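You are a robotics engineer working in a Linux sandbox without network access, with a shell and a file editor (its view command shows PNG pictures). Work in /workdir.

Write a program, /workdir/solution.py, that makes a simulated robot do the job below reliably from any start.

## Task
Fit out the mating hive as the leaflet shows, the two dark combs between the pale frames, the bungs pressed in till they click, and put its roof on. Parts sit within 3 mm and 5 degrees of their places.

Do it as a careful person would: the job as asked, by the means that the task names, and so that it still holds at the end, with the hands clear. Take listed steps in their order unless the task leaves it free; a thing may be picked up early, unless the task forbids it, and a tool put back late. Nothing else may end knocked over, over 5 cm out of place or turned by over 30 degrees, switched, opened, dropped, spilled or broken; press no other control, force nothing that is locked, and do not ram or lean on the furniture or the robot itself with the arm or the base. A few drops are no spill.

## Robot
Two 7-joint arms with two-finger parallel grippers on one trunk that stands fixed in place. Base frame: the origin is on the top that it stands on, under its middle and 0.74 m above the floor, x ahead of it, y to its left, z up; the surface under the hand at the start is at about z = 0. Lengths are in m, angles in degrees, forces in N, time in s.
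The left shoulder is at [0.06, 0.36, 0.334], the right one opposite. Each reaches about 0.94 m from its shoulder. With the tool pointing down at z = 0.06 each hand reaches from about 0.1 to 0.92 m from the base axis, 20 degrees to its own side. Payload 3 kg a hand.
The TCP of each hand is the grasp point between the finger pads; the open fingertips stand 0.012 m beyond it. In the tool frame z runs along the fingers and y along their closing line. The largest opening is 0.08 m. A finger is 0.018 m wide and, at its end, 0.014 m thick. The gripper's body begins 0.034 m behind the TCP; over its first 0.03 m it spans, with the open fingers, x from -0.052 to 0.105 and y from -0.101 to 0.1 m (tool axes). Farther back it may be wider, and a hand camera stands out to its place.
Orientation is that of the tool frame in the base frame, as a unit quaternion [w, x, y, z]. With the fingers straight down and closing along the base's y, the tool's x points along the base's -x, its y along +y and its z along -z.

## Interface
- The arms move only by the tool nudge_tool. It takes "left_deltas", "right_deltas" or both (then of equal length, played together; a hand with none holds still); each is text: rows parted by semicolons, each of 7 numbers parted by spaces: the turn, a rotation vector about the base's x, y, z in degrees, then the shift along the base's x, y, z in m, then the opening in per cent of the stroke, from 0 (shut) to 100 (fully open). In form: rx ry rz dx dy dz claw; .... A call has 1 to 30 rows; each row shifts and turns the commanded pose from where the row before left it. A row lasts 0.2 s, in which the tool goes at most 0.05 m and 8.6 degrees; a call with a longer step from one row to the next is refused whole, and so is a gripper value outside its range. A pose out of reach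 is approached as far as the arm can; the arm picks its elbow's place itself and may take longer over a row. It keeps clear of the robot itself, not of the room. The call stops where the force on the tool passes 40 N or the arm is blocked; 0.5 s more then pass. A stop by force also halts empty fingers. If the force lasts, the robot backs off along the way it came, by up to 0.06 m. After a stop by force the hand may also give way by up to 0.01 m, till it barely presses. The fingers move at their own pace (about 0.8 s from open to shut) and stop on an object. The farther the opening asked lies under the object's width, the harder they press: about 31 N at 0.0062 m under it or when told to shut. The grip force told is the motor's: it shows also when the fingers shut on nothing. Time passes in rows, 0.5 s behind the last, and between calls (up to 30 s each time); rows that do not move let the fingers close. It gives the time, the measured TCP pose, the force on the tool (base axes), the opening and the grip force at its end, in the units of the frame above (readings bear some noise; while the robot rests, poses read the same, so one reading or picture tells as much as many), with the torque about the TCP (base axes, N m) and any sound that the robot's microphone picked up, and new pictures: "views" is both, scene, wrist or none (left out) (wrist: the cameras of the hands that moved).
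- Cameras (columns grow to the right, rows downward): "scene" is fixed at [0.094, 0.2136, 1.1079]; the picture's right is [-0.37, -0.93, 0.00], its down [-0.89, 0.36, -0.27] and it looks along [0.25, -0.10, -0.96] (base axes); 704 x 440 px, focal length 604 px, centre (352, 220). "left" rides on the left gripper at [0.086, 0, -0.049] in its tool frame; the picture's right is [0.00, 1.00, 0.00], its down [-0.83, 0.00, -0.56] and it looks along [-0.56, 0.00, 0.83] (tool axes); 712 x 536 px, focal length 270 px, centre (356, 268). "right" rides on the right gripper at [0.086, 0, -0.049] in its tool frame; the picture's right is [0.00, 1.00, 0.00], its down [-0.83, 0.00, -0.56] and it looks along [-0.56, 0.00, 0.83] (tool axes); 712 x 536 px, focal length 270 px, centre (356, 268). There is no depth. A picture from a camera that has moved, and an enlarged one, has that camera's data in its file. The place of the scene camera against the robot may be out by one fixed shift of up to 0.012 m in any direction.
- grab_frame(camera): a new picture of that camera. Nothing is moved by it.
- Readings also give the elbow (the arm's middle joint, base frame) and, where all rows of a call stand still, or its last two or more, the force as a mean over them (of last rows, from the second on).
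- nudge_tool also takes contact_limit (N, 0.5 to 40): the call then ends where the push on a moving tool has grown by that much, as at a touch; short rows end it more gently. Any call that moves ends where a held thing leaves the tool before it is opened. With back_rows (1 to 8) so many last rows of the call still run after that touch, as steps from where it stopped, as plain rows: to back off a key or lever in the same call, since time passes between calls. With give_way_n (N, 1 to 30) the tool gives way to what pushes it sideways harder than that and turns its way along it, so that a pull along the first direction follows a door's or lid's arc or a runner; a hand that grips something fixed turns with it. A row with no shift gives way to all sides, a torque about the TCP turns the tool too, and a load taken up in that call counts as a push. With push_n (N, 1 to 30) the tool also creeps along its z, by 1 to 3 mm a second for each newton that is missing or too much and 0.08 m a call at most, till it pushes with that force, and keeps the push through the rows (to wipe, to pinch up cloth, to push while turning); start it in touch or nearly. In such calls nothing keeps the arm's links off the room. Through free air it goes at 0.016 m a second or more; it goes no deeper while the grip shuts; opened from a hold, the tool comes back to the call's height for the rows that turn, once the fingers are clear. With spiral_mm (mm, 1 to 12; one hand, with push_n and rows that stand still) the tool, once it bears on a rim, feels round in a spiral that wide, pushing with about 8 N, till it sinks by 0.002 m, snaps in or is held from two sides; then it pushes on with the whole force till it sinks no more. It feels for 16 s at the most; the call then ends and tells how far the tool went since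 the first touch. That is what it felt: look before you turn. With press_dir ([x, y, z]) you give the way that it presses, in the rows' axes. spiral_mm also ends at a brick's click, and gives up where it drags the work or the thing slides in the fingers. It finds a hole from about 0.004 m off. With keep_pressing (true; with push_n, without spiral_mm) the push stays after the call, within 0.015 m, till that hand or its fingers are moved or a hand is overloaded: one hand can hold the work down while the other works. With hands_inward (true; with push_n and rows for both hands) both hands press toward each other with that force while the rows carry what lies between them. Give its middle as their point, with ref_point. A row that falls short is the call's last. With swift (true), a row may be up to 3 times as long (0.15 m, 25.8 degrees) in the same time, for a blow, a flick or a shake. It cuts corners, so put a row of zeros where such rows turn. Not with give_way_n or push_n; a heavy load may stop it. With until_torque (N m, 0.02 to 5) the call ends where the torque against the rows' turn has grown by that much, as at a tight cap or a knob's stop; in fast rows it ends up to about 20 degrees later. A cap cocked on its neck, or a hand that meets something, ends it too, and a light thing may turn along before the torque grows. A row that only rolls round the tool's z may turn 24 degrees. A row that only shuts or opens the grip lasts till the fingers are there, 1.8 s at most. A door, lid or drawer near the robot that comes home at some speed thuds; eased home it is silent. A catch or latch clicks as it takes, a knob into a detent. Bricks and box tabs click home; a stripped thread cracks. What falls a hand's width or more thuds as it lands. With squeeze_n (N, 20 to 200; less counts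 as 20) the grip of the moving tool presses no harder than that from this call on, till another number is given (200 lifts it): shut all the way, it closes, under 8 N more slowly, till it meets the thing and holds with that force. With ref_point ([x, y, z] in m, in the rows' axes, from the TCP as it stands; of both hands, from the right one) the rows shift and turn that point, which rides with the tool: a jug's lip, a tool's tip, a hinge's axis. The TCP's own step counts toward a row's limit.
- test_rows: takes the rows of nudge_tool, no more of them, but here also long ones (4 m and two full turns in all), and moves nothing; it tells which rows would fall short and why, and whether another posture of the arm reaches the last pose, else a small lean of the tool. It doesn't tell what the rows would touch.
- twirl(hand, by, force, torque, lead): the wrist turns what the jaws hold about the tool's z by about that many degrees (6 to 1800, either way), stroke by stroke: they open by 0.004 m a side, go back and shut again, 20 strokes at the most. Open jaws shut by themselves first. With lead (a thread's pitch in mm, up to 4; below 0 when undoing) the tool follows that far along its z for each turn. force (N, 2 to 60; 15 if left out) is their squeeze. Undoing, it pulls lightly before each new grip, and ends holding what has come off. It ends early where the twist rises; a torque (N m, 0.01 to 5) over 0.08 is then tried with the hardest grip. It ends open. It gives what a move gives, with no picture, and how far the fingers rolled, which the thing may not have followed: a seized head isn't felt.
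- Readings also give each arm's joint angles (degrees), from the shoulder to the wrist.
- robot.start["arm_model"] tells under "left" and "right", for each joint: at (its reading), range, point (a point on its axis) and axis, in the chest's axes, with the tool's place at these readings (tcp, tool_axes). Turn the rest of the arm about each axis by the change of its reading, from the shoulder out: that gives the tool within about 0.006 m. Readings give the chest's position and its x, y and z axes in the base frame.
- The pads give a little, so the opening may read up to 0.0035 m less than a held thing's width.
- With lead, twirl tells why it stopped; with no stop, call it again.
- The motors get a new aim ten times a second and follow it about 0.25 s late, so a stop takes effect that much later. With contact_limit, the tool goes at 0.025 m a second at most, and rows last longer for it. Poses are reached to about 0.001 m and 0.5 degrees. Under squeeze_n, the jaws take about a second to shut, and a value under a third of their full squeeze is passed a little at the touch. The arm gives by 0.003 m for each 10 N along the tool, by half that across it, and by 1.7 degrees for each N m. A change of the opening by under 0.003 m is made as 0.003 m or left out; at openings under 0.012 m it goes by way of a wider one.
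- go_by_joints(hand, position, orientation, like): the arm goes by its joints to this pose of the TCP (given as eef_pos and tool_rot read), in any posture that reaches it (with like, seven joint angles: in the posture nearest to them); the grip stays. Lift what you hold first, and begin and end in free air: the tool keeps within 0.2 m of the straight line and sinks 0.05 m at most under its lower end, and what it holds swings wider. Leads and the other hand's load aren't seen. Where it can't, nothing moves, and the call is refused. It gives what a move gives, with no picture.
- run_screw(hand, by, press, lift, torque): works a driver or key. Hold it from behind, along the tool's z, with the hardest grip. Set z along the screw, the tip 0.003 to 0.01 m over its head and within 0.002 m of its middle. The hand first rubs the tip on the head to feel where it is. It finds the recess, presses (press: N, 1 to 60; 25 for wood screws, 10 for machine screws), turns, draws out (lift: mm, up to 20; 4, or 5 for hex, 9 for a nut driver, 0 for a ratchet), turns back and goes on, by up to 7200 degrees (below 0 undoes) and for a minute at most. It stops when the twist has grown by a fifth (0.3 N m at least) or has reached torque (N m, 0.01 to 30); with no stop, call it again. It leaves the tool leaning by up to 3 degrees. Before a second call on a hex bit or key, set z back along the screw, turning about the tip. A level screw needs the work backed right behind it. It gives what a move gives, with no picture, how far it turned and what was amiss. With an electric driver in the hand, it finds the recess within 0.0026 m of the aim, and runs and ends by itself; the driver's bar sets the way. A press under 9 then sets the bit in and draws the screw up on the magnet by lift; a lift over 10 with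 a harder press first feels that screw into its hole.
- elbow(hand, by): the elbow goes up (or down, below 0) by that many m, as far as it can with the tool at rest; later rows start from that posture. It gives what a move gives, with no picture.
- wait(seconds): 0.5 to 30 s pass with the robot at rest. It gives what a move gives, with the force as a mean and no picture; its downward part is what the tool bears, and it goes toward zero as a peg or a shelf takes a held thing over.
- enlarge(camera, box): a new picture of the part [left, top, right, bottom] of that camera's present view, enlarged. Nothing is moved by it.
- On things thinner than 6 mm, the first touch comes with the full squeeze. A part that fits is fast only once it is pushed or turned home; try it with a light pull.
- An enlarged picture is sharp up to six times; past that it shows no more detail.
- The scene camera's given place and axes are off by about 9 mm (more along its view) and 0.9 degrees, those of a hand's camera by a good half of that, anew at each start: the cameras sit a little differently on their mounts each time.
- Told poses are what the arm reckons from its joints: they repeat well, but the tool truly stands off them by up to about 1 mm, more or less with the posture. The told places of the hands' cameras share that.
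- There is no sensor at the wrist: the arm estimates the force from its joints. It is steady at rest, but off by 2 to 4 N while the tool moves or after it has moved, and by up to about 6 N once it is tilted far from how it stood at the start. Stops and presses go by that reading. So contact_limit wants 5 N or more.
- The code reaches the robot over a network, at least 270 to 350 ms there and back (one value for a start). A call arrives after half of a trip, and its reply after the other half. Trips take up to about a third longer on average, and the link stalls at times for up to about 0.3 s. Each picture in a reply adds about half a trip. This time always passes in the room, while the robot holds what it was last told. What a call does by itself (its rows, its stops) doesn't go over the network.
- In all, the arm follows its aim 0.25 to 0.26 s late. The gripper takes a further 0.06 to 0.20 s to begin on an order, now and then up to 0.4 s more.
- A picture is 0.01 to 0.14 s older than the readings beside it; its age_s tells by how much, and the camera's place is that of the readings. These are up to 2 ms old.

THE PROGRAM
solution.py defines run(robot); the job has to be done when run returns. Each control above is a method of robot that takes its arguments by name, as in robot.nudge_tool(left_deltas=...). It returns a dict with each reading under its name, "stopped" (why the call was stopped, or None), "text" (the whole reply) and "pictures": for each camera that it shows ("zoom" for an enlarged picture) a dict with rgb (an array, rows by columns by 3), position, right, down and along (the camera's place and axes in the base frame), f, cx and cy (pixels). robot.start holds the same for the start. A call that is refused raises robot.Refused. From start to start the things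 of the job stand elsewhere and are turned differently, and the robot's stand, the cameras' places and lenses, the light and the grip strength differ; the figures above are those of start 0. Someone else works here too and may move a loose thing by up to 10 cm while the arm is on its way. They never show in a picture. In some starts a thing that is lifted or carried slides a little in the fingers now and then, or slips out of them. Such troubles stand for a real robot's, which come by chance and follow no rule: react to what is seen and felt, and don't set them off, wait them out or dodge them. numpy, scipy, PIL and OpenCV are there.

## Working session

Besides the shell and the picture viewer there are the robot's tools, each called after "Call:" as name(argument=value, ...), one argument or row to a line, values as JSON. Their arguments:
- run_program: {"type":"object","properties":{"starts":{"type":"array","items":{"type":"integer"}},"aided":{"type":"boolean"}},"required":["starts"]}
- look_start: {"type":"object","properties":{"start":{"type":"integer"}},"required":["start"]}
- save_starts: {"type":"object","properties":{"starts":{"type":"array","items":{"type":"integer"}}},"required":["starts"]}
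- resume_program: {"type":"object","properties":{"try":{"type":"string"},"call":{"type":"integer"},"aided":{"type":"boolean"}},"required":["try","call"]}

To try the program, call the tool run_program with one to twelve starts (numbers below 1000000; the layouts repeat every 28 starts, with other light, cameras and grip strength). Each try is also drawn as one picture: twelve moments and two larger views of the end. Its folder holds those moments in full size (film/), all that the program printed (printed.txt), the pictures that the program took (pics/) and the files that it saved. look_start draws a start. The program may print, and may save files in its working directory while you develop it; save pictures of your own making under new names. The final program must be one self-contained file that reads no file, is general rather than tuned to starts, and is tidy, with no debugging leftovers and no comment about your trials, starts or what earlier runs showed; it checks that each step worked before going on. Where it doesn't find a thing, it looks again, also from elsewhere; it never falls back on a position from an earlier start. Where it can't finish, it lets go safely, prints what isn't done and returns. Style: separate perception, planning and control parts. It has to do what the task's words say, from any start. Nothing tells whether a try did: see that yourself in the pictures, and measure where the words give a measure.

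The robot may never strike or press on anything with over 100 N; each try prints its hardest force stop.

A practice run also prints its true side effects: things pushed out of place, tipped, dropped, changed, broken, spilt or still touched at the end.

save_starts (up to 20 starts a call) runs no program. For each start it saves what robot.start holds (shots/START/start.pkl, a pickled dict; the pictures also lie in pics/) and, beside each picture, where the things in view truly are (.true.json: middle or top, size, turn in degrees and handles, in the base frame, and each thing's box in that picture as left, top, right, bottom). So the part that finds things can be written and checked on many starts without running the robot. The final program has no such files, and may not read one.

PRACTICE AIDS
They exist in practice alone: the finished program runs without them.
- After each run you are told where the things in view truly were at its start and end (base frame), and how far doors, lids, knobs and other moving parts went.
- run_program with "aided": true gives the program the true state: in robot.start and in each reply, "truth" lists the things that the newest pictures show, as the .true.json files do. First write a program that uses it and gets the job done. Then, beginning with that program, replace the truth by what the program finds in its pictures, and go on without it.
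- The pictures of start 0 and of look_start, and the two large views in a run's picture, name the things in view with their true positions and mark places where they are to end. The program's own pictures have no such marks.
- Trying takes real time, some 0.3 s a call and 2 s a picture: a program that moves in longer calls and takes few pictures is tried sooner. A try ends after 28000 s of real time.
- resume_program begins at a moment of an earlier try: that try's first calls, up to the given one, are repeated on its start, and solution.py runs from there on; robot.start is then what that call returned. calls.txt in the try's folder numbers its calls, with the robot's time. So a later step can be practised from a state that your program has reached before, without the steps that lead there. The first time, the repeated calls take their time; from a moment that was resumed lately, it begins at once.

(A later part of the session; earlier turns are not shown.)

```bash
cd /workdir; cat src/e_arm.py src/f_planner.py | head -420
```

```text
# =====================================================================================
# Planning
# =====================================================================================

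class Arm:
    """The kinematics of one arm. Joint angles are given as the robot reads them."""

    UPPER = np.array([0.0825, 0, 0.316])
    FORE = np.array([-0.0825, 0, 0.384])
    WRIST = np.array([-0.088, 0, 0.207])
    RADII = np.array([0.1, 0.083, 0.062, 0.062, 0.062, 0.062, 0.06, 0.06, 0.062, 0.062, 0.058, 0.058, 0.055,
                      0.06, 0.052, 0.052])
    TRUNK = slice(0, 8)
    LIMB = slice(6, None)
    STRAIN_LIMIT = 7.0
    ROLLS = np.radians(np.arange(-207.0, 118.0, 2.0))

    def __init__(self, model, chest):
        self.shoulder = np.array(model["point"][0]) + chest
        self.limits = np.array(model["range"])
        mirror = np.sign(model["axis"][0][2])
        self.signs = np.array([mirror, 1, mirror, 1, mirror, 1, mirror])

    def links(self, joints):
        """The orientations of the seven links, for one posture or many."""
        angles = np.radians(np.asarray(joints) * self.signs)
        return list(itertools.accumulate((about(axis, angles[..., i]) for i, axis in enumerate("zyzyzyz")), np.matmul))

    def tool(self, joints):
        links = self.links(joints)
        pose = np.tile(np.eye(4), np.shape(joints)[:-1] + (1, 1))
        pose[..., :3, 3] = self.shoulder + links[2] @ self.UPPER + links[3] @ self.FORE + links[5] @ self.WRIST
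        pose[..., :3, :3] = links[6]
        return pose

    def spheres(self, joints):
        """Centres of the spheres (of RADII) that cover the arm from its foot to its wrist."""
        links = self.links(joints)
        elbow = self.shoulder + links[2] @ self.UPPER
        wrist, shoulder = elbow + links[3] @ self.FORE, self.shoulder + 0 * elbow
        side = self.signs[0] * links[4][..., 1]
        return np.stack([shoulder - [0, 0, 0.3], shoulder - [0, 0, 0.2], shoulder - [0, 0, 0.11],
                         shoulder + 0.07 * links[1][..., 1], shoulder - 0.07 * links[1][..., 1],
                         shoulder + 0.1 * links[1][..., 2], shoulder + 0.19 * links[1][..., 2],
                         shoulder + 0.27 * links[1][..., 2], elbow + 0.055 * links[3][..., 1],
                         elbow - 0.055 * links[3][..., 1], wrist - 0.28 * links[3][..., 2],
                         wrist - 0.19 * links[3][..., 2], wrist - 0.1 * links[3][..., 2] + 0.06 * side, wrist,
                         wrist + 0.07 * side, wrist + links[5] @ [-0.088, 0, -0.03]], axis=-2)

    def follow(self, joints, poses):
        """The postures that track poses with the least joint motion, as the arm does, from several first postures."""
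        path = []
        for pose in poses:
            for _ in range(2):
                links = self.links(joints)
                upper, fore, wrist = links[2] @ self.UPPER, links[3] @ self.FORE, links[5] @ self.WRIST
                levers = np.stack([upper + fore + wrist] * 3 + [fore + wrist, wrist, wrist, 0 * wrist], axis=1)
                axes = np.stack([link[..., 1 if i % 2 else 2] for i, link in enumerate(links)], axis=1)
                jacobian = np.concatenate([np.cross(axes, levers), axes], axis=2) * self.signs[:, None]
                twist = Rotation.from_matrix(pose[:3, :3] @ links[6].transpose(0, 2, 1)).as_rotvec()
                error = np.hstack([pose[:3, 3] - self.shoulder - levers[:, 0], twist])[..., None]
                damped = jacobian.transpose(0, 2, 1) @ jacobian + 1e-5 * np.eye(6)
                joints = joints + np.degrees(jacobian @ np.linalg.solve(damped, error))[..., 0]
            path.append(joints)
        return np.stack(path, axis=1)

    def postures(self, tool):
        """All postures within the joints' ranges that put the tool at a pose."""
        roll = np.tile(self.ROLLS * self.signs[6], 2)
        hand = tool[:3, :3] @ about("z", -roll)
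        back = (self.shoulder - tool[:3, 3]) @ hand + self.WRIST
        upper, fore = np.linalg.norm(self.UPPER), np.linalg.norm(self.FORE)
        straight = np.arctan2(self.UPPER[0], self.UPPER[2]) - np.arctan2(self.FORE[0], self.FORE[2])
        with np.errstate(invalid="ignore", divide="ignore"):
            bend = straight + np.arccos(((back ** 2).sum(1) - upper ** 2 - fore ** 2) / (2 * upper * fore))
            seen = -(about("y", -bend) @ self.UPPER + self.FORE)
            twist = np.arcsin(-back[:, 1] / seen[:, 0])
        twist[len(self.ROLLS):] = np.pi - twist[len(self.ROLLS):]
        nod = np.arctan2(seen[:, 0] * np.cos(twist), seen[:, 2]) - np.arctan2(back[:, 0], back[:, 2])
        top = hand @ about("y", -nod) @ about("z", -twist) @ about("y", -bend)
        lean = np.arccos(np.clip(top[:, 2, 2], -1, 1))
        solutions = [np.stack([np.arctan2(s * top[:, 1, 2], s * top[:, 0, 2]), s * lean,
                               np.arctan2(s * top[:, 2, 1], -s * top[:, 2, 0]), bend, twist, nod, roll], axis=1)
                     for s in (1, -1)]
        joints = np.degrees(np.vstack(solutions)) * self.signs
        middle = self.limits.mean(1)
        joints = middle + wrap(joints - middle)
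        return joints[((joints > self.limits[:, 0]) & (joints < self.limits[:, 1])).all(1)]

    def strain(self, joints):
        """How awkward postures are: near a joint's end, the elbow swung or low, the wrist flipped."""
        room = np.minimum(joints - self.limits[:, 0], self.limits[:, 1] - joints)
        room[..., 3] = np.minimum(2.5 * room[..., 3], 1.5 * (joints[..., 3] - 35))
        links = self.links(joints)
        elbow_height = (links[2] @ self.UPPER)[..., 2]
        return (12 * np.exp(-np.maximum(room, -50) / 8).sum(-1) + 2 * links[3][..., 2, 1] ** 2
                + (joints[..., 2] / 100) ** 2 + (joints[..., 4] / 100) ** 2
                + 30 * np.maximum(0.15 - elbow_height, 0) + np.maximum(20 - joints[..., 5], 0) / 10)

    def easy_postures(self, tool, count=8):
        """The easiest postures for a pose that differ well from each other."""
        joints = self.postures(tool)
        strain = self.strain(joints)
        chosen = []
        for index in np.argsort(strain)[:(strain < self.STRAIN_LIMIT).sum()]:
            if len(chosen) < count and all(np.abs(joints[index] - other).max() > 15 for other in chosen):
                chosen.append(joints[index])
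        return np.array(chosen).reshape(-1, 7)


@dataclass
class Grasp:
    hold: Hold
    tool: np.ndarray  # the tool's pose in the thing's frame
    cost: float

    @property
    def opening(self):
        return (self.hold.width + self.hold.spare) * MM


@dataclass
class Stroke:
    """A way of the tool, in straight legs, between a thing and free air."""
    way: list  # the tool's poses from the contact to the entry
    path: np.ndarray  # the postures along it
    rest: np.ndarray  # the other arm's posture meanwhile
    cost: float

    @property
    def contact(self):
        return self.way[0]

    @property
    def entry(self):
        return self.way[-1]


@dataclass
class Meeting:
    """The other hand takes a thing over."""
    grasp: Grasp
    arrive: Stroke = None
    leave: Stroke = None


@dataclass
class Slide:
    """One hand presses on a thing and moves it over the table."""
    hand: object
    stroke: Stroke
    motion: np.ndarray
    cost: float


@dataclass
class Transfer:
    """One hand takes a thing and sets it down at a target."""
    hand: object
    grasp: Grasp
    cost: float
    final: bool = True  # whether the target is the part's seat
    pick: Stroke = None  # None if the hand has it already
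    meeting: Meeting = None
    place: Stroke = None
    target: np.ndarray = None


def tool_down(position, yaw, tilt=0.0):
    """The fingers down; a tilt above 0 lifts the camera's side."""
    return shift(*position) @ turn("z", yaw) @ turn("y", 180 + tilt)


def tool_for_view(mount, target, yaw, pitch, distance):
    """The tool pose that aims its camera at a point, pitched from straight down toward the yaw."""
    tool = tool_down((0, 0, 0), yaw, np.degrees(np.arccos(mount[2, 2])) - pitch)
    return shift(*(target - apply(tool @ mount, [0, 0, distance]))) @ tool


def fingertip_reach(tilt):
    """How far the lowest corner of tilted fingers lies under the TCP."""
    return (12 * np.cos(np.radians(tilt)) + 9 * np.sin(np.radians(abs(tilt)))) * MM


def grasps(holds, pose):
    """The ways to pinch a thing from above, where the closing line isn't too steep."""
    for hold in holds:
        closing, point = pose[:3, :3] @ hold.axis, apply(pose, np.array(hold.point) * MM)
        down, fingers = unit(closing[2] * closing - Z), finger_boxes((hold.width + hold.spare) * MM)
        for flip, tilt in itertools.product(hold.flips, hold.tilts) if abs(closing[2]) < 0.75 else ():
            tool = shift(*point - fingertip_reach(tilt) * down) @ from_axes(flip * closing, down) @ turn("y", tilt)
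            depth = min(hold.depth * MM, (fingers.at(tool).corners()[:, 2].min() - 0.7 * MM) / -down[2])
            if depth > MM:
                yield Grasp(hold, inverse(pose) @ shift(*depth * down) @ tool,
                            hold.cost + (tilt / 22) ** 2 + (tilt < 0) * 0.3)


def release_height(part, grasp):
    """How far over its seat the fingers have to let a part go."""
    tips = finger_boxes(grasp.opening).at(part.seat @ grasp.tool).corners()[:, 2].min()
    return max(part.finger_floor * MM - tips, 0.0)


def sphere_gap(boxes, centres, radii):
    distances = boxes.distance(centres.reshape(-1, 3)).reshape(centres.shape[:-1])
    return (distances - radii).min()


def shortest_path(nodes, passable):
    """The indices of the shortest chain of postures from the first to the second, or None."""
    queue, settled = [(0.0, [0])], set()
    while queue:
        _, path = heapq.heappop(queue)
        here = path[-1]
        if here in settled or here and not passable(path[-2], here):
            continue
        if here == 1:
            return path
        settled.add(here)
        for onward in set(range(len(nodes))) - settled:
            length = np.abs(np.diff(nodes[path + [onward, 1]], axis=0)).max(1).sum()
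            heapq.heappush(queue, (length + 30 * len(path), path + [onward]))
    return None


class Planner:
    """Finds postures, ways and grasps that keep clear of the things and of the robot itself."""

    CARRY_HEIGHT = 0.27
    EASY = 7.0  # the cost of a transfer up to which no detour is sought

    def __init__(self, scene, hands):
        self.scene, self.hands = scene, hands
        self.random = np.random.default_rng(0)
        self.failures = []  # hands and contacts of the strokes that went wrong in the present step
        self.endings = {}  # for a part, the ways to seat it after a hand-over

    def other(self, hand):
        return next(other for other in self.hands if other is not hand)

    # ----- clearance

    def gaps(self, hand, postures, body, obstacles, rest):
        """The least gap of an arm to the things, and that of it and its hand to the robot."""
        other = self.other(hand)
        mine, theirs = hand.arm.spheres(postures), other.arm.spheres(rest)
        my_hand, their_hand = body.along(hand.arm.tool(postures)), other.body.at(other.arm.tool(rest))
        radii, limb, trunk = Arm.RADII, Arm.LIMB, Arm.TRUNK
        between = np.linalg.norm(mine[:, :, None] - theirs, axis=3) - radii[:, None] - radii
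        own = min(sphere_gap(body, apply(inverse(tool), centres[trunk]), radii[trunk])
                  for tool, centres in zip(hand.arm.tool(postures), mine))
        return np.array([sphere_gap(obstacles, mine[:, limb], radii[limb]),
                         min(sphere_gap(their_hand, mine[:, limb], radii[limb]), between.min(), own,
                             sphere_gap(my_hand, theirs, radii), my_hand.clearance(their_hand))])

    def stroke(self, hand, way, opening, obstacles, rests=None):
        """The easiest postures for a way of the tool, given from the contact back to the entry, or None."""
        poses = way[:1] + [pose for a, b in zip(way, way[1:]) for pose in line(a, b, step=0.025)]
        fingers = finger_boxes(opening).along(poses).clearance(obstacles)
        palm = PALM.along(poses).clearance(obstacles)
        first = hand.arm.easy_postures(way[0]) if fingers > 0 and palm > 2 * MM else []
        if not len(first):
            return None
        paths = hand.arm.follow(first, poses)
        strains = hand.arm.strain(paths).max(1) + np.maximum(np.ptp(paths, axis=1).max(1) - 40, 0) / 15
        tightness = 3 * np.exp(-palm / 0.005) + np.exp(-fingers / 0.002)
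        tightness += 1.5 * sum(who is hand and close(failed, way[0], 0.04, 20) for who, failed in self.failures)
        rests = rests or (self.rest(self.other(hand)), self.rest(self.other(hand), way[0]))
        best = None
        for index in np.argsort(strains)[:(strains < Arm.STRAIN_LIMIT).sum()]:
            for effort, rest in enumerate(rests):
                cost = strains[index] + tightness + effort
                if best is None or cost + 0.4 < best.cost:
                    room = self.gaps(hand, paths[index], hand_boxes(opening), obstacles, rest).min()
                    cost += 4 * np.exp(-room / 0.012)
                    if room > 5 * MM and (best is None or cost < best.cost):
                        best = Stroke(way, paths[index], rest, cost)
        return best

    # ----- ways through free air

    def rest(self, hand, work=None):
        """A posture in which an idle arm is out of the way; with work, its shoulder turns its slim side there."""
        side, shoulder = hand.side, hand.arm.shoulder
        offset = [0.32, side * max(side * (self.scene.centre[1] - shoulder[1]) + 0.45, 0.0), 0.08]
        if work is None:
            return hand.arm.easy_postures(tool_down(shoulder + offset, heading(offset)))[0]
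        inward = np.clip(-0.65 * side * heading(work[:3, 3] - shoulder), -10, 60)
        return np.array([inward, -20, -inward - max(abs(heading(offset)), 35), 115, 0, 80, 0])

    def posture(self, hand, tools):
        """The easiest clear posture for any of several tool poses, and that pose."""
        obstacles, rest = self.scene.obstacles([hand.load]), self.other(hand).joints
        options = [(hand.arm.strain(joints) + np.abs(joints - hand.joints).max() / 150, joints, tool)
                   for tool in tools if hand.body.at(tool).clearance(obstacles) >= 0.025
                   for joints in hand.arm.easy_postures(tool, 3)]
        for _, joints, tool in sorted(options, key=lambda option: option[0]):
            if self.gaps(hand, joints[None], hand.body, obstacles, rest).min() > 0.025:
                return joints, tool
        raise Trouble(f"the {hand.name} arm has no clear posture there")

    def viewpoint(self, hand, target, yaws, pitches, distances):
        """The easiest posture and tool pose among some ways of looking at a point."""
        return self.posture(hand, [tool_for_view(hand.mount, np.array(target), *way)
                                   for way in itertools.product(yaws, pitches, distances)])

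    def leg_gaps(self, hand, start, end, obstacles, pits):
        """The least gaps to the things and to the robot on the straight way in joint space."""
        postures = np.linspace(start, end, 3 + int(np.abs(end - start).max() / 4))
        tools = hand.arm.tool(postures)
        places = tools[:, :3, 3]
        if (np.linalg.norm(places - np.linspace(places[0], places[-1], len(places)), axis=1).max() > 0.16
                or places[:, 2].min() < min(places[0, 2], places[-1, 2]) - 0.035
                or any(pit.distance(hand.load_middles(tools)).min() < 0 for pit in pits)):
            return -np.ones(2)
        room = hand.body.along(tools).clearance(obstacles)
        if room < -0.02:
            return -np.ones(2)
        return np.minimum(self.gaps(hand, postures, hand.body, obstacles, self.other(hand).joints), [room, 1])

    def vias(self, hand, ends, pits):
        """Postures to pass through: first some beside the ends and round the pits, then batches of random ones."""
        tools, beside = hand.arm.tool(ends), []
        corners = np.vstack([np.zeros((0, 3))] + [pit.grown(0.035).corners()[::2] for pit in pits])
        corners[:, 2] = tools[:, 2, 3].max()
        for end, tool in zip(ends, tools):
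            offsets = [(0, 0, 0.08), (0, 0, 0.18), (0.1, 0, 0.1), (-0.1, 0, 0.1), (0, 0.15, 0.02), (0, -0.15, 0.02),
                       (0, 0.15, 0.12), (0, -0.15, 0.12), (0.05, 0.1, 0.05), (0.05, -0.1, 0.05), *corners - tool[:3, 3]]
            beside += [hand.arm.follow(end[None], line(tool, shift(*by) @ tool, step=0.05))[0, -1] for by in offsets]
        yield beside + [ends.mean(0)] + ([] if self.scene.centre is None else [self.rest(hand)])
        for _ in range(1 if pits else 3):
            shares = np.clip(self.random.uniform(-0.5, 1.5, (40, 1)), 0, 1)
            scatter = self.random.uniform(5, 25, (40, 1)) * self.random.standard_normal((40, 7))
            yield ends[0] + shares * (ends[1] - ends[0]) + scatter

    def route_round(self, hand, goal, pits):
        """Postures by which an arm gets to a goal while its load keeps off some pits, or None."""
        obstacles, nodes = self.scene.obstacles([hand.load]), [np.array(hand.joints), goal]

        @lru_cache(None)
        def room(one, two):
            return self.leg_gaps(hand, nodes[one], nodes[two], obstacles, pits)

        def passable(one, two):
            tightest = np.minimum(room(one, one), room(two, two))
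            return (room(one, two) >= np.minimum(0.023, tightest - 0.2 * np.abs(tightest) - 0.5 * MM)).all()

        if room(1, 1).min() < MM:
            return None
        if passable(0, 1):
            return [goal]
        for vias in self.vias(hand, np.array(nodes), pits):
            nodes += [via for via in vias if hand.arm.strain(via) < 1.5 * Arm.STRAIN_LIMIT
                      and self.leg_gaps(hand, via, via, obstacles, pits).min() > 0.015]
            path = shortest_path(np.array(nodes), passable)
            if path:
                return [nodes[index] for index in path[1:]]
        return None

    def route(self, hand, goal):
        """Postures by which an arm gets to a goal; a load goes round the open hive where it can."""
        ends = hand.arm.tool(np.array([hand.joints, goal]))
        pits = [pit for pit in (self.scene.pits(hand.load) if hand.load else [])
                if pit.distance(hand.load_middles(ends)).min() > 0]
        route = pits and self.route_round(hand, goal, pits) or self.route_round(hand, goal, [])
        if not route:
            raise OutOfReach(f"the {hand.name} arm has no clear way")
        return route

    # ----- taking and setting down

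    def lifts(self, way, least_rise):
        """A way led on to the height for carrying or, with a penalty, less high: the robot may be in its own way."""
        rises = max(self.CARRY_HEIGHT - way[-1][2, 3], least_rise), least_rise
        return [(penalty, way + [raised(way[-1], rise)]) for penalty, rise in zip((0, 2), rises)]

    def ways_to_seat(self, part, grasp, seat):
        """Ways with penalties. A part that may sink comes in along the hive, lined up with it; the gate before it."""
        drop, hive = release_height(part, grasp), self.scene.hive.pose
        way = [raised(seat @ grasp.tool, height) for height in (drop, part.stops[0] * MM)]
        if part.standoff:
            way.append(shift(*0.01 * Z - part.standoff * MM * hive[:3, 0]) @ way[-1])
            above, level = self.lifts(way, 0.01)[:1], [(0, way)]
        else:
            above = level = self.lifts(way, max(HIVE_RIM + 20 - part.seat[2, 3] / MM - part.stops[0], 20) * MM)
        if not part.may_sink:
            return above
        beyond = HIVE.extent[1][1] + part.shape.extent[1][1] + 0.035
        sideways = [(penalty + 3 * (abs(run) - 0.08), way + [shift(*run * hive[:3, 1]) @ way[-1]])
                    for penalty, way in level for run in np.array([-beyond, beyond]) - part.seat[1, 3]]
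        return sideways + [(penalty + 2.5, way) for penalty, way in above]

    def easiest(self, hand, ways, opening, obstacles):
        """The easiest stroke on any of some ways with penalties, or None."""
        best = None
        for penalty, way in sorted(ways, key=lambda entry: entry[0]):
            stroke = None if best and best.cost < penalty + 3 else self.stroke(hand, way, opening, obstacles)
            if stroke and (best is None or stroke.cost + penalty < best.cost):
                best = replace(stroke, cost=stroke.cost + penalty)
        return best

    def pick(self, hand, thing, grasp):
        """The stroke to a grasp: the fingers come from above or, under an overhang, along themselves."""
        contact, own = thing.pose @ grasp.tool, thing.shape.screens.at(thing.pose)
        if (finger_boxes((grasp.hold.width + 2) * MM).at(contact).clearance(own) < 0
                or PALM.at(contact).clearance(thing.boxes) < 3 * MM):
            return None
        for back in (unit(Z - contact[2, 1] * contact[:3, 1]), -contact[:3, 2]):
            way = [contact, shift(*0.045 * back) @ contact]
            if hand_boxes(grasp.opening).along(line(*way, step=0.009)).clearance(own) > 0:
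                return self.easiest(hand, self.lifts(way, 0.075), grasp.opening, self.scene.obstacles([thing]))
        return None

    def openers(self, thing, final=True):
        """Transfers that so far have only a hand and a grasp."""
        return [Transfer(hand, grasp, grasp.cost, final) for grasp in grasps(thing.holds, thing.pose)
                for hand in self.hands]

    def with_picks(self, thing, plans):
        """Those of some transfers whose hands can take the thing, the easiest first."""
```

```bash
cd /workdir; cat src/e_arm.py src/f_planner.py | tail -n +421
```

```text
        strokes = [(plan, self.pick(plan.hand, thing, plan.grasp)) for plan in plans]
        return sorted((replace(plan, pick=stroke, cost=plan.cost + stroke.cost) for plan, stroke in strokes if stroke),
                      key=lambda plan: plan.cost)

    def with_place(self, thing, plan, targets):
        """A transfer led on to the easiest of some targets, or None."""
        obstacles, options = self.scene.obstacles([thing]), []
        for target in targets:
            contact = target @ plan.grasp.tool
            if contact[2, 2] < (-0.6 if plan.final else 0.1):
                ways = self.ways_to_seat(thing, plan.grasp, target) if plan.final else self.lifts([contact], 0.1)
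                load = thing.shape.boxes.at(inverse(plan.grasp.tool))
                ways = [(penalty, way) for penalty, way in ways if load.at(way[-1]).clearance(obstacles) > 5 * MM
                        and (len(way) < 4 or load.along(line(*way[-2:])).clearance(obstacles) > 5 * MM)]
                place = self.easiest(plan.hand, ways, (plan.grasp.hold.width + 1) * MM, obstacles)
                options += [replace(plan, place=place, target=target, cost=plan.cost + place.cost)] if place else []
        return min(options, key=lambda option: option.cost, default=None)

    def complete(self, thing, plans, targets):
        """The best of some transfers, given easiest first, that can go on to one of the targets, or None."""
        best = None
        for plan in plans:
            if best and plan.cost + 1 > best.cost:
                break
            best = min(filter(None, (best, self.with_place(thing, plan, targets))), key=lambda p: p.cost, default=None)
        return best

    def to_seat(self, part):
        """The easiest way to bring a part from where it is, maybe in a hand, to its seat, or None."""
        held = [Transfer(hand, hand.grasp, 0.0) for hand in self.hands if hand.load is part]
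        plans = held or self.openers(part)
        fitting = [plan for plan in plans if plan.grasp.hold.fits and (part.seat @ plan.grasp.tool)[2, 2] < -0.6]
        direct = self.complete(part, fitting if held else self.with_picks(part, fitting), self.scene.seats(part))
        if direct or part.upright:
            return direct
        plans = self.with_hand_overs(part, plans, (2 if held else 8) * MM)
        for plan in (plans if held else self.with_picks(part, plans))[:6]:
            meeting = self.meeting(part, plan.hand, plan.grasp, plan.meeting.grasp)
            if meeting:
                return replace(plan, meeting=meeting)
        return None

    # ----- a part that lies on its side, as the gate does, is lifted by one hand and taken over by the other

    def takers(self, part):
        """The easiest transfers by which each hand can seat a part that it has been given."""
        if part not in self.endings:
            seats, self.endings[part] = self.scene.seats(part), []
            fitting = [grasp for grasp in grasps(part.holds, seats[0]) if grasp.hold.fits and grasp.cost < 3.8]
            for hand in self.hands:
                ends = filter(None, (self.with_place(part, Transfer(hand, g, g.cost), seats[:1]) for g in fitting))
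                for end, seat in itertools.product(sorted(ends, key=lambda end: end.cost)[:48 // len(seats)], seats):
                    grasp = replace(end.grasp, tool=inverse(seat) @ seats[0] @ end.grasp.tool)
                    self.endings[part].append(replace(end, grasp=grasp, target=seat))
        return self.endings[part]

    def with_hand_overs(self, part, plans, least_gap):
        """Those of some transfers that leave room for the other hand to take the part and go on to the seat."""
        takers = [(end, hand_boxes(end.grasp.opening).at(end.grasp.tool)) for end in self.takers(part)]
        results = []
        for plan in plans:
            giver = hand_boxes(plan.grasp.opening).at(plan.grasp.tool)
            rooms = [(giver.clearance(taker), end) for end, taker in takers if end.hand is not plan.hand]
            options = [(0.5 * end.cost + 3 * np.exp(-room / 0.008), end) for room, end in rooms if room > least_gap]
            if options:
                cost, end = min(options, key=lambda option: option[0])
                results.append(replace(plan, place=end.place, target=end.target, cost=plan.cost + cost,
                                       meeting=Meeting(end.grasp)))
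        return results

    def meeting_poses(self, part, given, taken, side):
        """Poses of a part in free air, with penalties, in which each hand comes from its own side."""
        pits, places = Boxes.join(self.scene.pits(part)), []
        for x, y in itertools.product((0.36, 0.43, 0.5, 0.57), np.arange(-0.28, 0.3, 0.07)):
            room = max(pits.distance(np.array([[x, y, 0.32]]))[0], 0)
            places.append((3 * np.exp(-room / 0.03) + 4 * np.hypot(x - 0.45, y), shift(x, y, 0.32)))
        across, up = unit(given.tool[:3, 2] - taken.tool[:3, 2]), -given.tool[:3, 2] - taken.tool[:3, 2]
        opposed = np.linalg.norm(up) < 0.7
        up = unit(np.cross(across, taken.tool[:3, 1]) if opposed else up)
        local = inverse(shift(*part.shape.middle) @ from_axes(across, up))
        turns = itertools.product(range(0, 360, 45) if opposed else (0, 30, -30), (0, 15, -15), (0, -30, 30))
        turns = [turn("z", swing + 90 - 90 * side) @ turn("x", lean) @ turn("y", roll) for roll, lean, swing in turns]
        places = sorted(places, key=lambda entry: entry[0])[:4] + [(3, shift(0.45, 0, 0.32))]
        return [(penalty, place @ spin @ local) for penalty, place in places for spin in turns]

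    def meeting(self, part, giver, given, taken):
        """Where and how the two hands meet."""
        taker, obstacles, best, least = self.other(giver), self.scene.obstacles([part]), None, np.inf
        for penalty, pose in self.meeting_poses(part, given, taken, taker.side):
            if least < penalty + 3:
                break
            give, take = pose @ given.tool, pose @ taken.tool
            held = giver.arm.easy_postures(give, 1)
            arrive = len(held) and self.stroke(taker, [take, take @ shift(z=-0.08)], taken.opening, obstacles, [held[0]])
            leave = arrive and self.stroke(giver, [give, give @ shift(z=-0.08)], given.opening, obstacles,
                                           [arrive.path[0]])
            if leave and penalty + arrive.cost + leave.cost < least:
                best, least = Meeting(taken, arrive, leave), penalty + arrive.cost + leave.cost
        return best

    # ----- making room

    def next_move(self, part):
        """The thing to move next for fitting a part, and the way: straight to the seat if that is easy enough."""
        self.endings = {}
        direct = self.to_seat(part)
        if part.pose is not None and (direct is None or direct.cost > self.EASY):
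            limit = min(direct.cost - 2, self.EASY + 1.5) if direct else np.inf
            detour = self.slide(part, limit) or (part.upright or not direct) and self.relay(part, part, limit)
            if detour and (direct is None or detour.cost < direct.cost):
                return part, detour
            for thing in self.neighbours(part) if direct is None else ():
                relay = self.helps(part, thing, None) and self.relay(thing, part, np.inf)
                if relay:
                    return thing, relay
        if direct is None:
            raise DeadEnd(f"there is no way to take the {part.name} to its seat")
        return part, direct

    def neighbours(self, part):
        """The other parts that stand on the table near a part, the nearest first."""
        loose = [other for other in self.scene.known([part])
                 if other.lays and other.upright and other.pose[2, 3] < 4 * MM]
        gaps = [(other.boxes.clearance(part.boxes, 0.15), other) for other in loose]
        return [other for distance, other in sorted(gaps, key=lambda entry: entry[0]) if distance < 0.12]

    def helps(self, part, moved, spot):
        """Whether a part can be taken, or slid free, once another thing stands at a spot."""
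        with moved.imagined_at(spot):
            return bool(self.to_seat(part) or self.slide(part, np.inf))

    def outreach(self, point):
        """How far a place lies from the nearer arm's foot."""
        return min(np.linalg.norm((point - hand.arm.shoulder)[:2]) for hand in self.hands)

    def slide(self, part, limit):
        """A way to slide a flat part to where bringing it to its seat costs less than the limit, or None."""
        presses = self.presses(part)
        if not presses:
            return None
        plans = self.openers(part)
        plans = (filter(None, (self.with_place(part, plan, self.scene.seats(part)) for plan in plans)) if part.upright
                 else self.with_hand_overs(part, plans, 12 * MM))
        plans = sorted(plans, key=lambda plan: plan.cost)[:40]
        obstacles, options = self.scene.obstacles([part], table=False), []
        needed = min(part.boxes.clearance(obstacles) - 0.5 * MM, 6 * MM)
        for distance, way in itertools.product((0.03, 0.05, 0.075, 0.1, 0.14, 0.19), range(0, 360, 15)):
            motion = shift(*distance * turn("z", way)[:3, 0])
            end = motion @ part.pose
            if part.shape.boxes.along(line(part.pose, end, 0.01)).clearance(obstacles) > needed:
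                rooms = [hand_boxes(plan.grasp.opening).at(end @ plan.grasp.tool).clearance(obstacles) for plan in plans]
                roomy = sorted(((plan.cost + 10 * np.exp(-room / 0.01), plan) for room, plan in zip(rooms, plans)
                                if room > 7 * MM), key=lambda entry: entry[0])
                effort = 8 * distance + 30 * max(0.3 - self.outreach(end[:3, 3]), 0)
                options += [(effort + roomy[0][0], effort, motion, [plan for _, plan in roomy[:6]])] if roomy else []
        rated = []
        for _, effort, motion, plans in sorted(options, key=lambda option: option[0])[:40]:
            with part.imagined_at(motion @ part.pose):
                rated += [(effort + plan.cost, motion) for plan in self.with_picks(part, plans)[:1] if plan.cost < limit]
        slides = (self.press_and_slide(part, presses, motion) for _, motion in sorted(rated, key=lambda r: r[0])[:12])
        return next(filter(None, slides), None)

    def presses(self, part):
        """The easiest ways to set the shut fingertips on a part that lies low, as slides that go nowhere yet."""
        obstacles, slides = self.scene.obstacles([part]), []
        pads = part.pads if part.boxes.corners()[:, 2].max() < 0.07 else []
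        for (rank, pad), yaw, tilt in itertools.product(enumerate(pads), range(0, 360, 30), (0, 25)):
            above = apply(part.pose, np.array(pad) * MM) + Z
            top = above - part.boxes.ranges(above, -Z[None]) * Z
            way = [raised(tool_down(top, yaw, tilt), fingertip_reach(tilt) + rise) for rise in (0, 0.045, 0.12)]
            for hand in self.hands if hand_boxes(0).at(raised(way[0], 6 * MM)).clearance(part.boxes) > 0 else ():
                stroke = self.stroke(hand, way, 0.0, obstacles)
                slides += [Slide(hand, stroke, np.eye(4), stroke.cost + 0.6 * min(rank, 1) + tilt / 20)] if stroke else []
        return sorted(slides, key=lambda slide: slide.cost)[:16]

    def press_and_slide(self, part, presses, motion):
        obstacles, slides = self.scene.obstacles([part]), []
        for press in presses:
            way = press.stroke.way
            stroke = self.stroke(press.hand, [motion @ way[-1], motion @ way[0], *way], 0.0, obstacles)
            slides += [Slide(press.hand, replace(stroke, way=way), motion, stroke.cost + press.cost)] if stroke else []
        return min(slides, key=lambda slide: slide.cost, default=None)

    def free_spots(self, thing, lay, near):
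        """Pairs of opposite poses in which a thing can be laid on the table and taken up again, the best first."""
        obstacles, front = self.scene.obstacles([thing], table=False), apply(self.scene.hive.pose, [-0.1, 0, 0])
        tall = Boxes.join(other.boxes for other in self.scene.known([thing]) if other.shape is not BUNG)
        lay, spots = shift(*-apply(lay, thing.shape.middle)[:2]) @ lay, []
        for x, y, yaw in itertools.product(np.arange(0.2, 0.68, 0.04), np.arange(-0.56, 0.6, 0.04), (0, 90)):
            point = np.array([x, self.scene.centre[1] + y, 0])
            pair = [shift(*point) @ turn("z", yaw + half) @ lay for half in (0, 180)]
            boxes, outreach = thing.shape.boxes.at(pair[0]), self.outreach(point)
            if outreach > 0.24 and np.linalg.norm(point - front) > 0.22 and boxes.clearance(obstacles) > 0.02:
                spots.append((3 * np.exp(-boxes.clearance(tall, 0.1) / 0.04) + 12 * max(0.34 - outreach, 0)
                              + np.linalg.norm(point - near) + abs(point[1]) * (lay[2, 2] < 0.9), pair))
        return [pair for _, pair in sorted(spots, key=lambda entry: entry[0])]

    def relay(self, moved, part, limit):
        """A way to set a thing down on a free spot from which it can be fitted, and which frees a part; or None."""
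        for lay in moved.lays:
            plans = [plan for plan in self.openers(moved, final=False)
                     if (lay @ plan.grasp.tool)[2, 2] < 0.1 and abs((lay @ plan.grasp.tool)[2, 1]) < 0.5]
            picks, tries = self.with_picks(moved, plans), 8
            for pair in self.free_spots(moved, lay, moved.middle)[:30] if picks else ():
                plan = tries > 0 and self.complete(moved, picks[:16], pair)
                if plan:
                    with moved.imagined_at(plan.target):
                        onward = self.to_seat(moved)
                    tries -= not moved.upright
                    if onward and onward.cost < min(limit, self.EASY + 1.5 + 3 * bool(onward.meeting)):
                        if moved is part or self.helps(part, moved, plan.target):
                            return plan
                        tries -= 3
        return None

    def putting_back(self, hand):
        """A way to set a held thing down: where it lay, on a free spot, or at the worst just as it hangs."""
        thing, plan = hand.load, Transfer(hand, hand.grasp, 0.0, final=False)
        hanging = raised(hand.load_pose, -thing.shape.boxes.at(hand.load_pose).corners()[:, 2].min())
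        choices = itertools.chain([[hand.origin]] * (hand.origin is not None), (
            pair for lay in [*thing.lays, hanging] for pair in self.free_spots(thing, lay, hand.tool[:3, 3])[:12]))
        for targets in choices:
            result = self.with_place(thing, plan, targets)
            if result:
                return result
        raise DeadEnd(f"there is no way to put the {thing.name} back")
```

```bash
cd /workdir; cat src/g_control.py
```

```text
# =====================================================================================
# Control
# =====================================================================================

class Link:
    """The robot's interface and its latest reply."""

    def __init__(self, robot):
        self.robot, self.reply = robot, robot.start
        self.clicks = 0

    def call(self, control, **arguments):
        try:
            reply = getattr(self.robot, control)(**arguments)
        except self.robot.Refused as refusal:
            raise Trouble(f"{control} was refused: {refusal}") from None
        self.clicks += any(sound in str(reply.get("heard")) for sound in ("click", "snap"))
        self.reply = {**self.reply, **reply}
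        return self.reply


class Hand:
    """One arm with its gripper and camera."""

    STROKE = 0.08

    def __init__(self, link, name):
        self.link, self.name = link, name
        self.arm = Arm(link.reply["arm_model"][name], np.array(link.reply["chest position"]))
        self.side = np.sign(self.arm.shoulder[1])
        self.camera, self.mount = Camera(), inverse(self.tool) @ camera_pose(link.reply["pictures"][name])
        self.aim, self.opening = self.tool, self.STROKE
        self.load = self.grasp = self.origin = None  # what it holds, how, and where that lay
        self.stroke = None  # the straight way that the tool is on

    def _reading(self, name):
        return np.array(self.link.reply[f"{self.name}_{name}"])

    @property
    def tool(self):
        pose = shift(*self._reading("eef_pos"))
        pose[:3, :3] = Rotation.from_quat(np.roll(self._reading("tool_rot"), -1)).as_matrix()
        return pose

    @property
    def joints(self):
        return self._reading("joint angles")

    @property
    def width(self):
        return float(self._reading("grip_width"))

    @property
    def force(self):
        return self._reading("force")

    @property
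    def body(self):
        """The hand and what it holds, in the tool frame."""
        held = [self.load.shape.boxes.at(inverse(self.grasp.tool))] if self.load else []
        return Boxes.join([hand_boxes(self.width)] + held)

    @property
    def load_pose(self):
        return self.tool @ inverse(self.grasp.tool)

    def load_middles(self, tools):
        """Where the middle of the load is at several poses of the tool."""
        return tools[:, :3] @ inverse(self.grasp.tool) @ np.r_[self.load.shape.middle, 1]

    @property
    def holds_on(self):
        return self.width > MM and abs(self.width - self.grasp.hold.width * MM + MM) < 4 * MM

    def go(self, posture, tool=None):
        """Go to a posture by the joints."""
        tool = self.arm.tool(posture) if tool is None else tool
        reply = self.link.call("go_by_joints", hand=self.name, position=tool[:3, 3].tolist(), like=posture.tolist(),
                               orientation=np.roll(Rotation.from_matrix(tool[:3, :3]).as_quat(), 1).tolist())
        arrived = not reply["stopped"] and gap(tool, self.tool)[0] < 0.01
        self.aim = tool if arrived else self.tool
        self.check_load()
        if not arrived:
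            raise Trouble(f"the {self.name} arm didn't arrive: {reply['stopped']}")

    def play(self, poses, **options):
        """Move through poses, one a row. Returns why it stopped early, or None."""
        for first in range(0, len(poses), 30):
            way = [self.aim] + poses[first:first + 30]
            rows = [(*rotation_between(a, b), *(b - a)[:3, 3], 100 * self.opening / self.STROKE)
                    for a, b in zip(way, way[1:])]
            text = "; ".join(" ".join(f"{value:.6f}" for value in row) for row in rows)
            reply = self.link.call("nudge_tool", **{f"{self.name}_deltas": text}, views="none", **options)
            self.aim = way[-1]
            if reply["stopped"] or "out of reach" in reply["text"]:
                fine = [pose for a, b in zip(way, way[1:]) for pose in line(a, b, step=0.25 * MM)]
                self.aim = min(fine, key=lambda pose: np.linalg.norm((pose - self.tool)[:3, 3]))
            self.check_load()
            if reply["stopped"]:
                return reply["stopped"]
            if "out of reach" in reply["text"]:
                raise OutOfReach(f"the {self.name} hand can't reach its aim")
        return None

    def move(self, pose, step=0.03):
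        """Move straight through free air."""
        reason = self.play(line(self.aim, pose, step, angle=6.0))
        if reason:
            raise Trouble(f"the {self.name} hand was stopped: {reason}")
        if gap(self.aim, self.tool)[0] > 1.5 * MM:
            self.aim = self.tool

    def feel(self, poses, force=6.0, step=0.004):
        """Move slowly through poses. Returns whether a touch ended the move."""
        way = [self.aim] + poses
        reason = self.play([pose for a, b in zip(way, way[1:]) for pose in line(a, b, step, 2.0)], contact_limit=force)
        return reason is not None

    def trimmed(self, pose):
        """The aim that brings the tool to a pose, given how far it now lags its aim."""
        aim = pose.copy()
        aim[:3, :3] = self.aim[:3, :3] @ self.tool[:3, :3].T @ pose[:3, :3]
        return shift(*(self.aim - self.tool)[:3, 3]) @ aim

    def set_opening(self, opening):
        self.opening = float(np.clip(opening, 0.0, self.STROKE))
        self.play([self.aim])

    def grip(self, thing, grasp):
        self.set_opening(0.0)
        self.grasp = grasp
        if not self.holds_on:
            self.set_opening(grasp.opening)
            raise Trouble(f"the {self.name} hand missed the {thing.name}")
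        self.load, self.origin, thing.pose = thing, thing.pose, None

    def let_go(self, spare=None):
        self.load = None
        self.set_opening(self.grasp.opening if spare is None else self.grasp.hold.width * MM + spare)

    def check_load(self):
        if self.load and not self.holds_on:
            thing = self.load
            thing.lost_at = self.load_middles(self.tool[None])[0]
            self.let_go()
            raise Trouble(f"the {thing.name} slipped out of the {self.name} hand")

    def look(self, other):
        """A picture by this hand's camera."""
        picture = self.link.call("grab_frame", camera=self.name)["pictures"][self.name]
        return View(picture, self.camera, self._screens(other))

    def _screens(self, other):
        """The parts of the robot that can be in this camera's way."""
        own = Boxes.join([finger_boxes(self.width).grown(MM), Boxes.of([(-33, 26, -105, 105, -125, -34)])]).at(self.tool)
        centres = np.vstack([self.arm.spheres(self.joints)[Arm.TRUNK], other.arm.spheres(other.joints)])
        radii = np.r_[Arm.RADII[Arm.TRUNK], Arm.RADII]
        links = Boxes(centres, np.tile(np.eye(3), (len(radii), 1, 1)), np.outer(radii, np.ones(3)))
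        return Boxes.join([own, links, hand_boxes(other.width).at(other.tool), Scene.POST, Scene.FEET])
```

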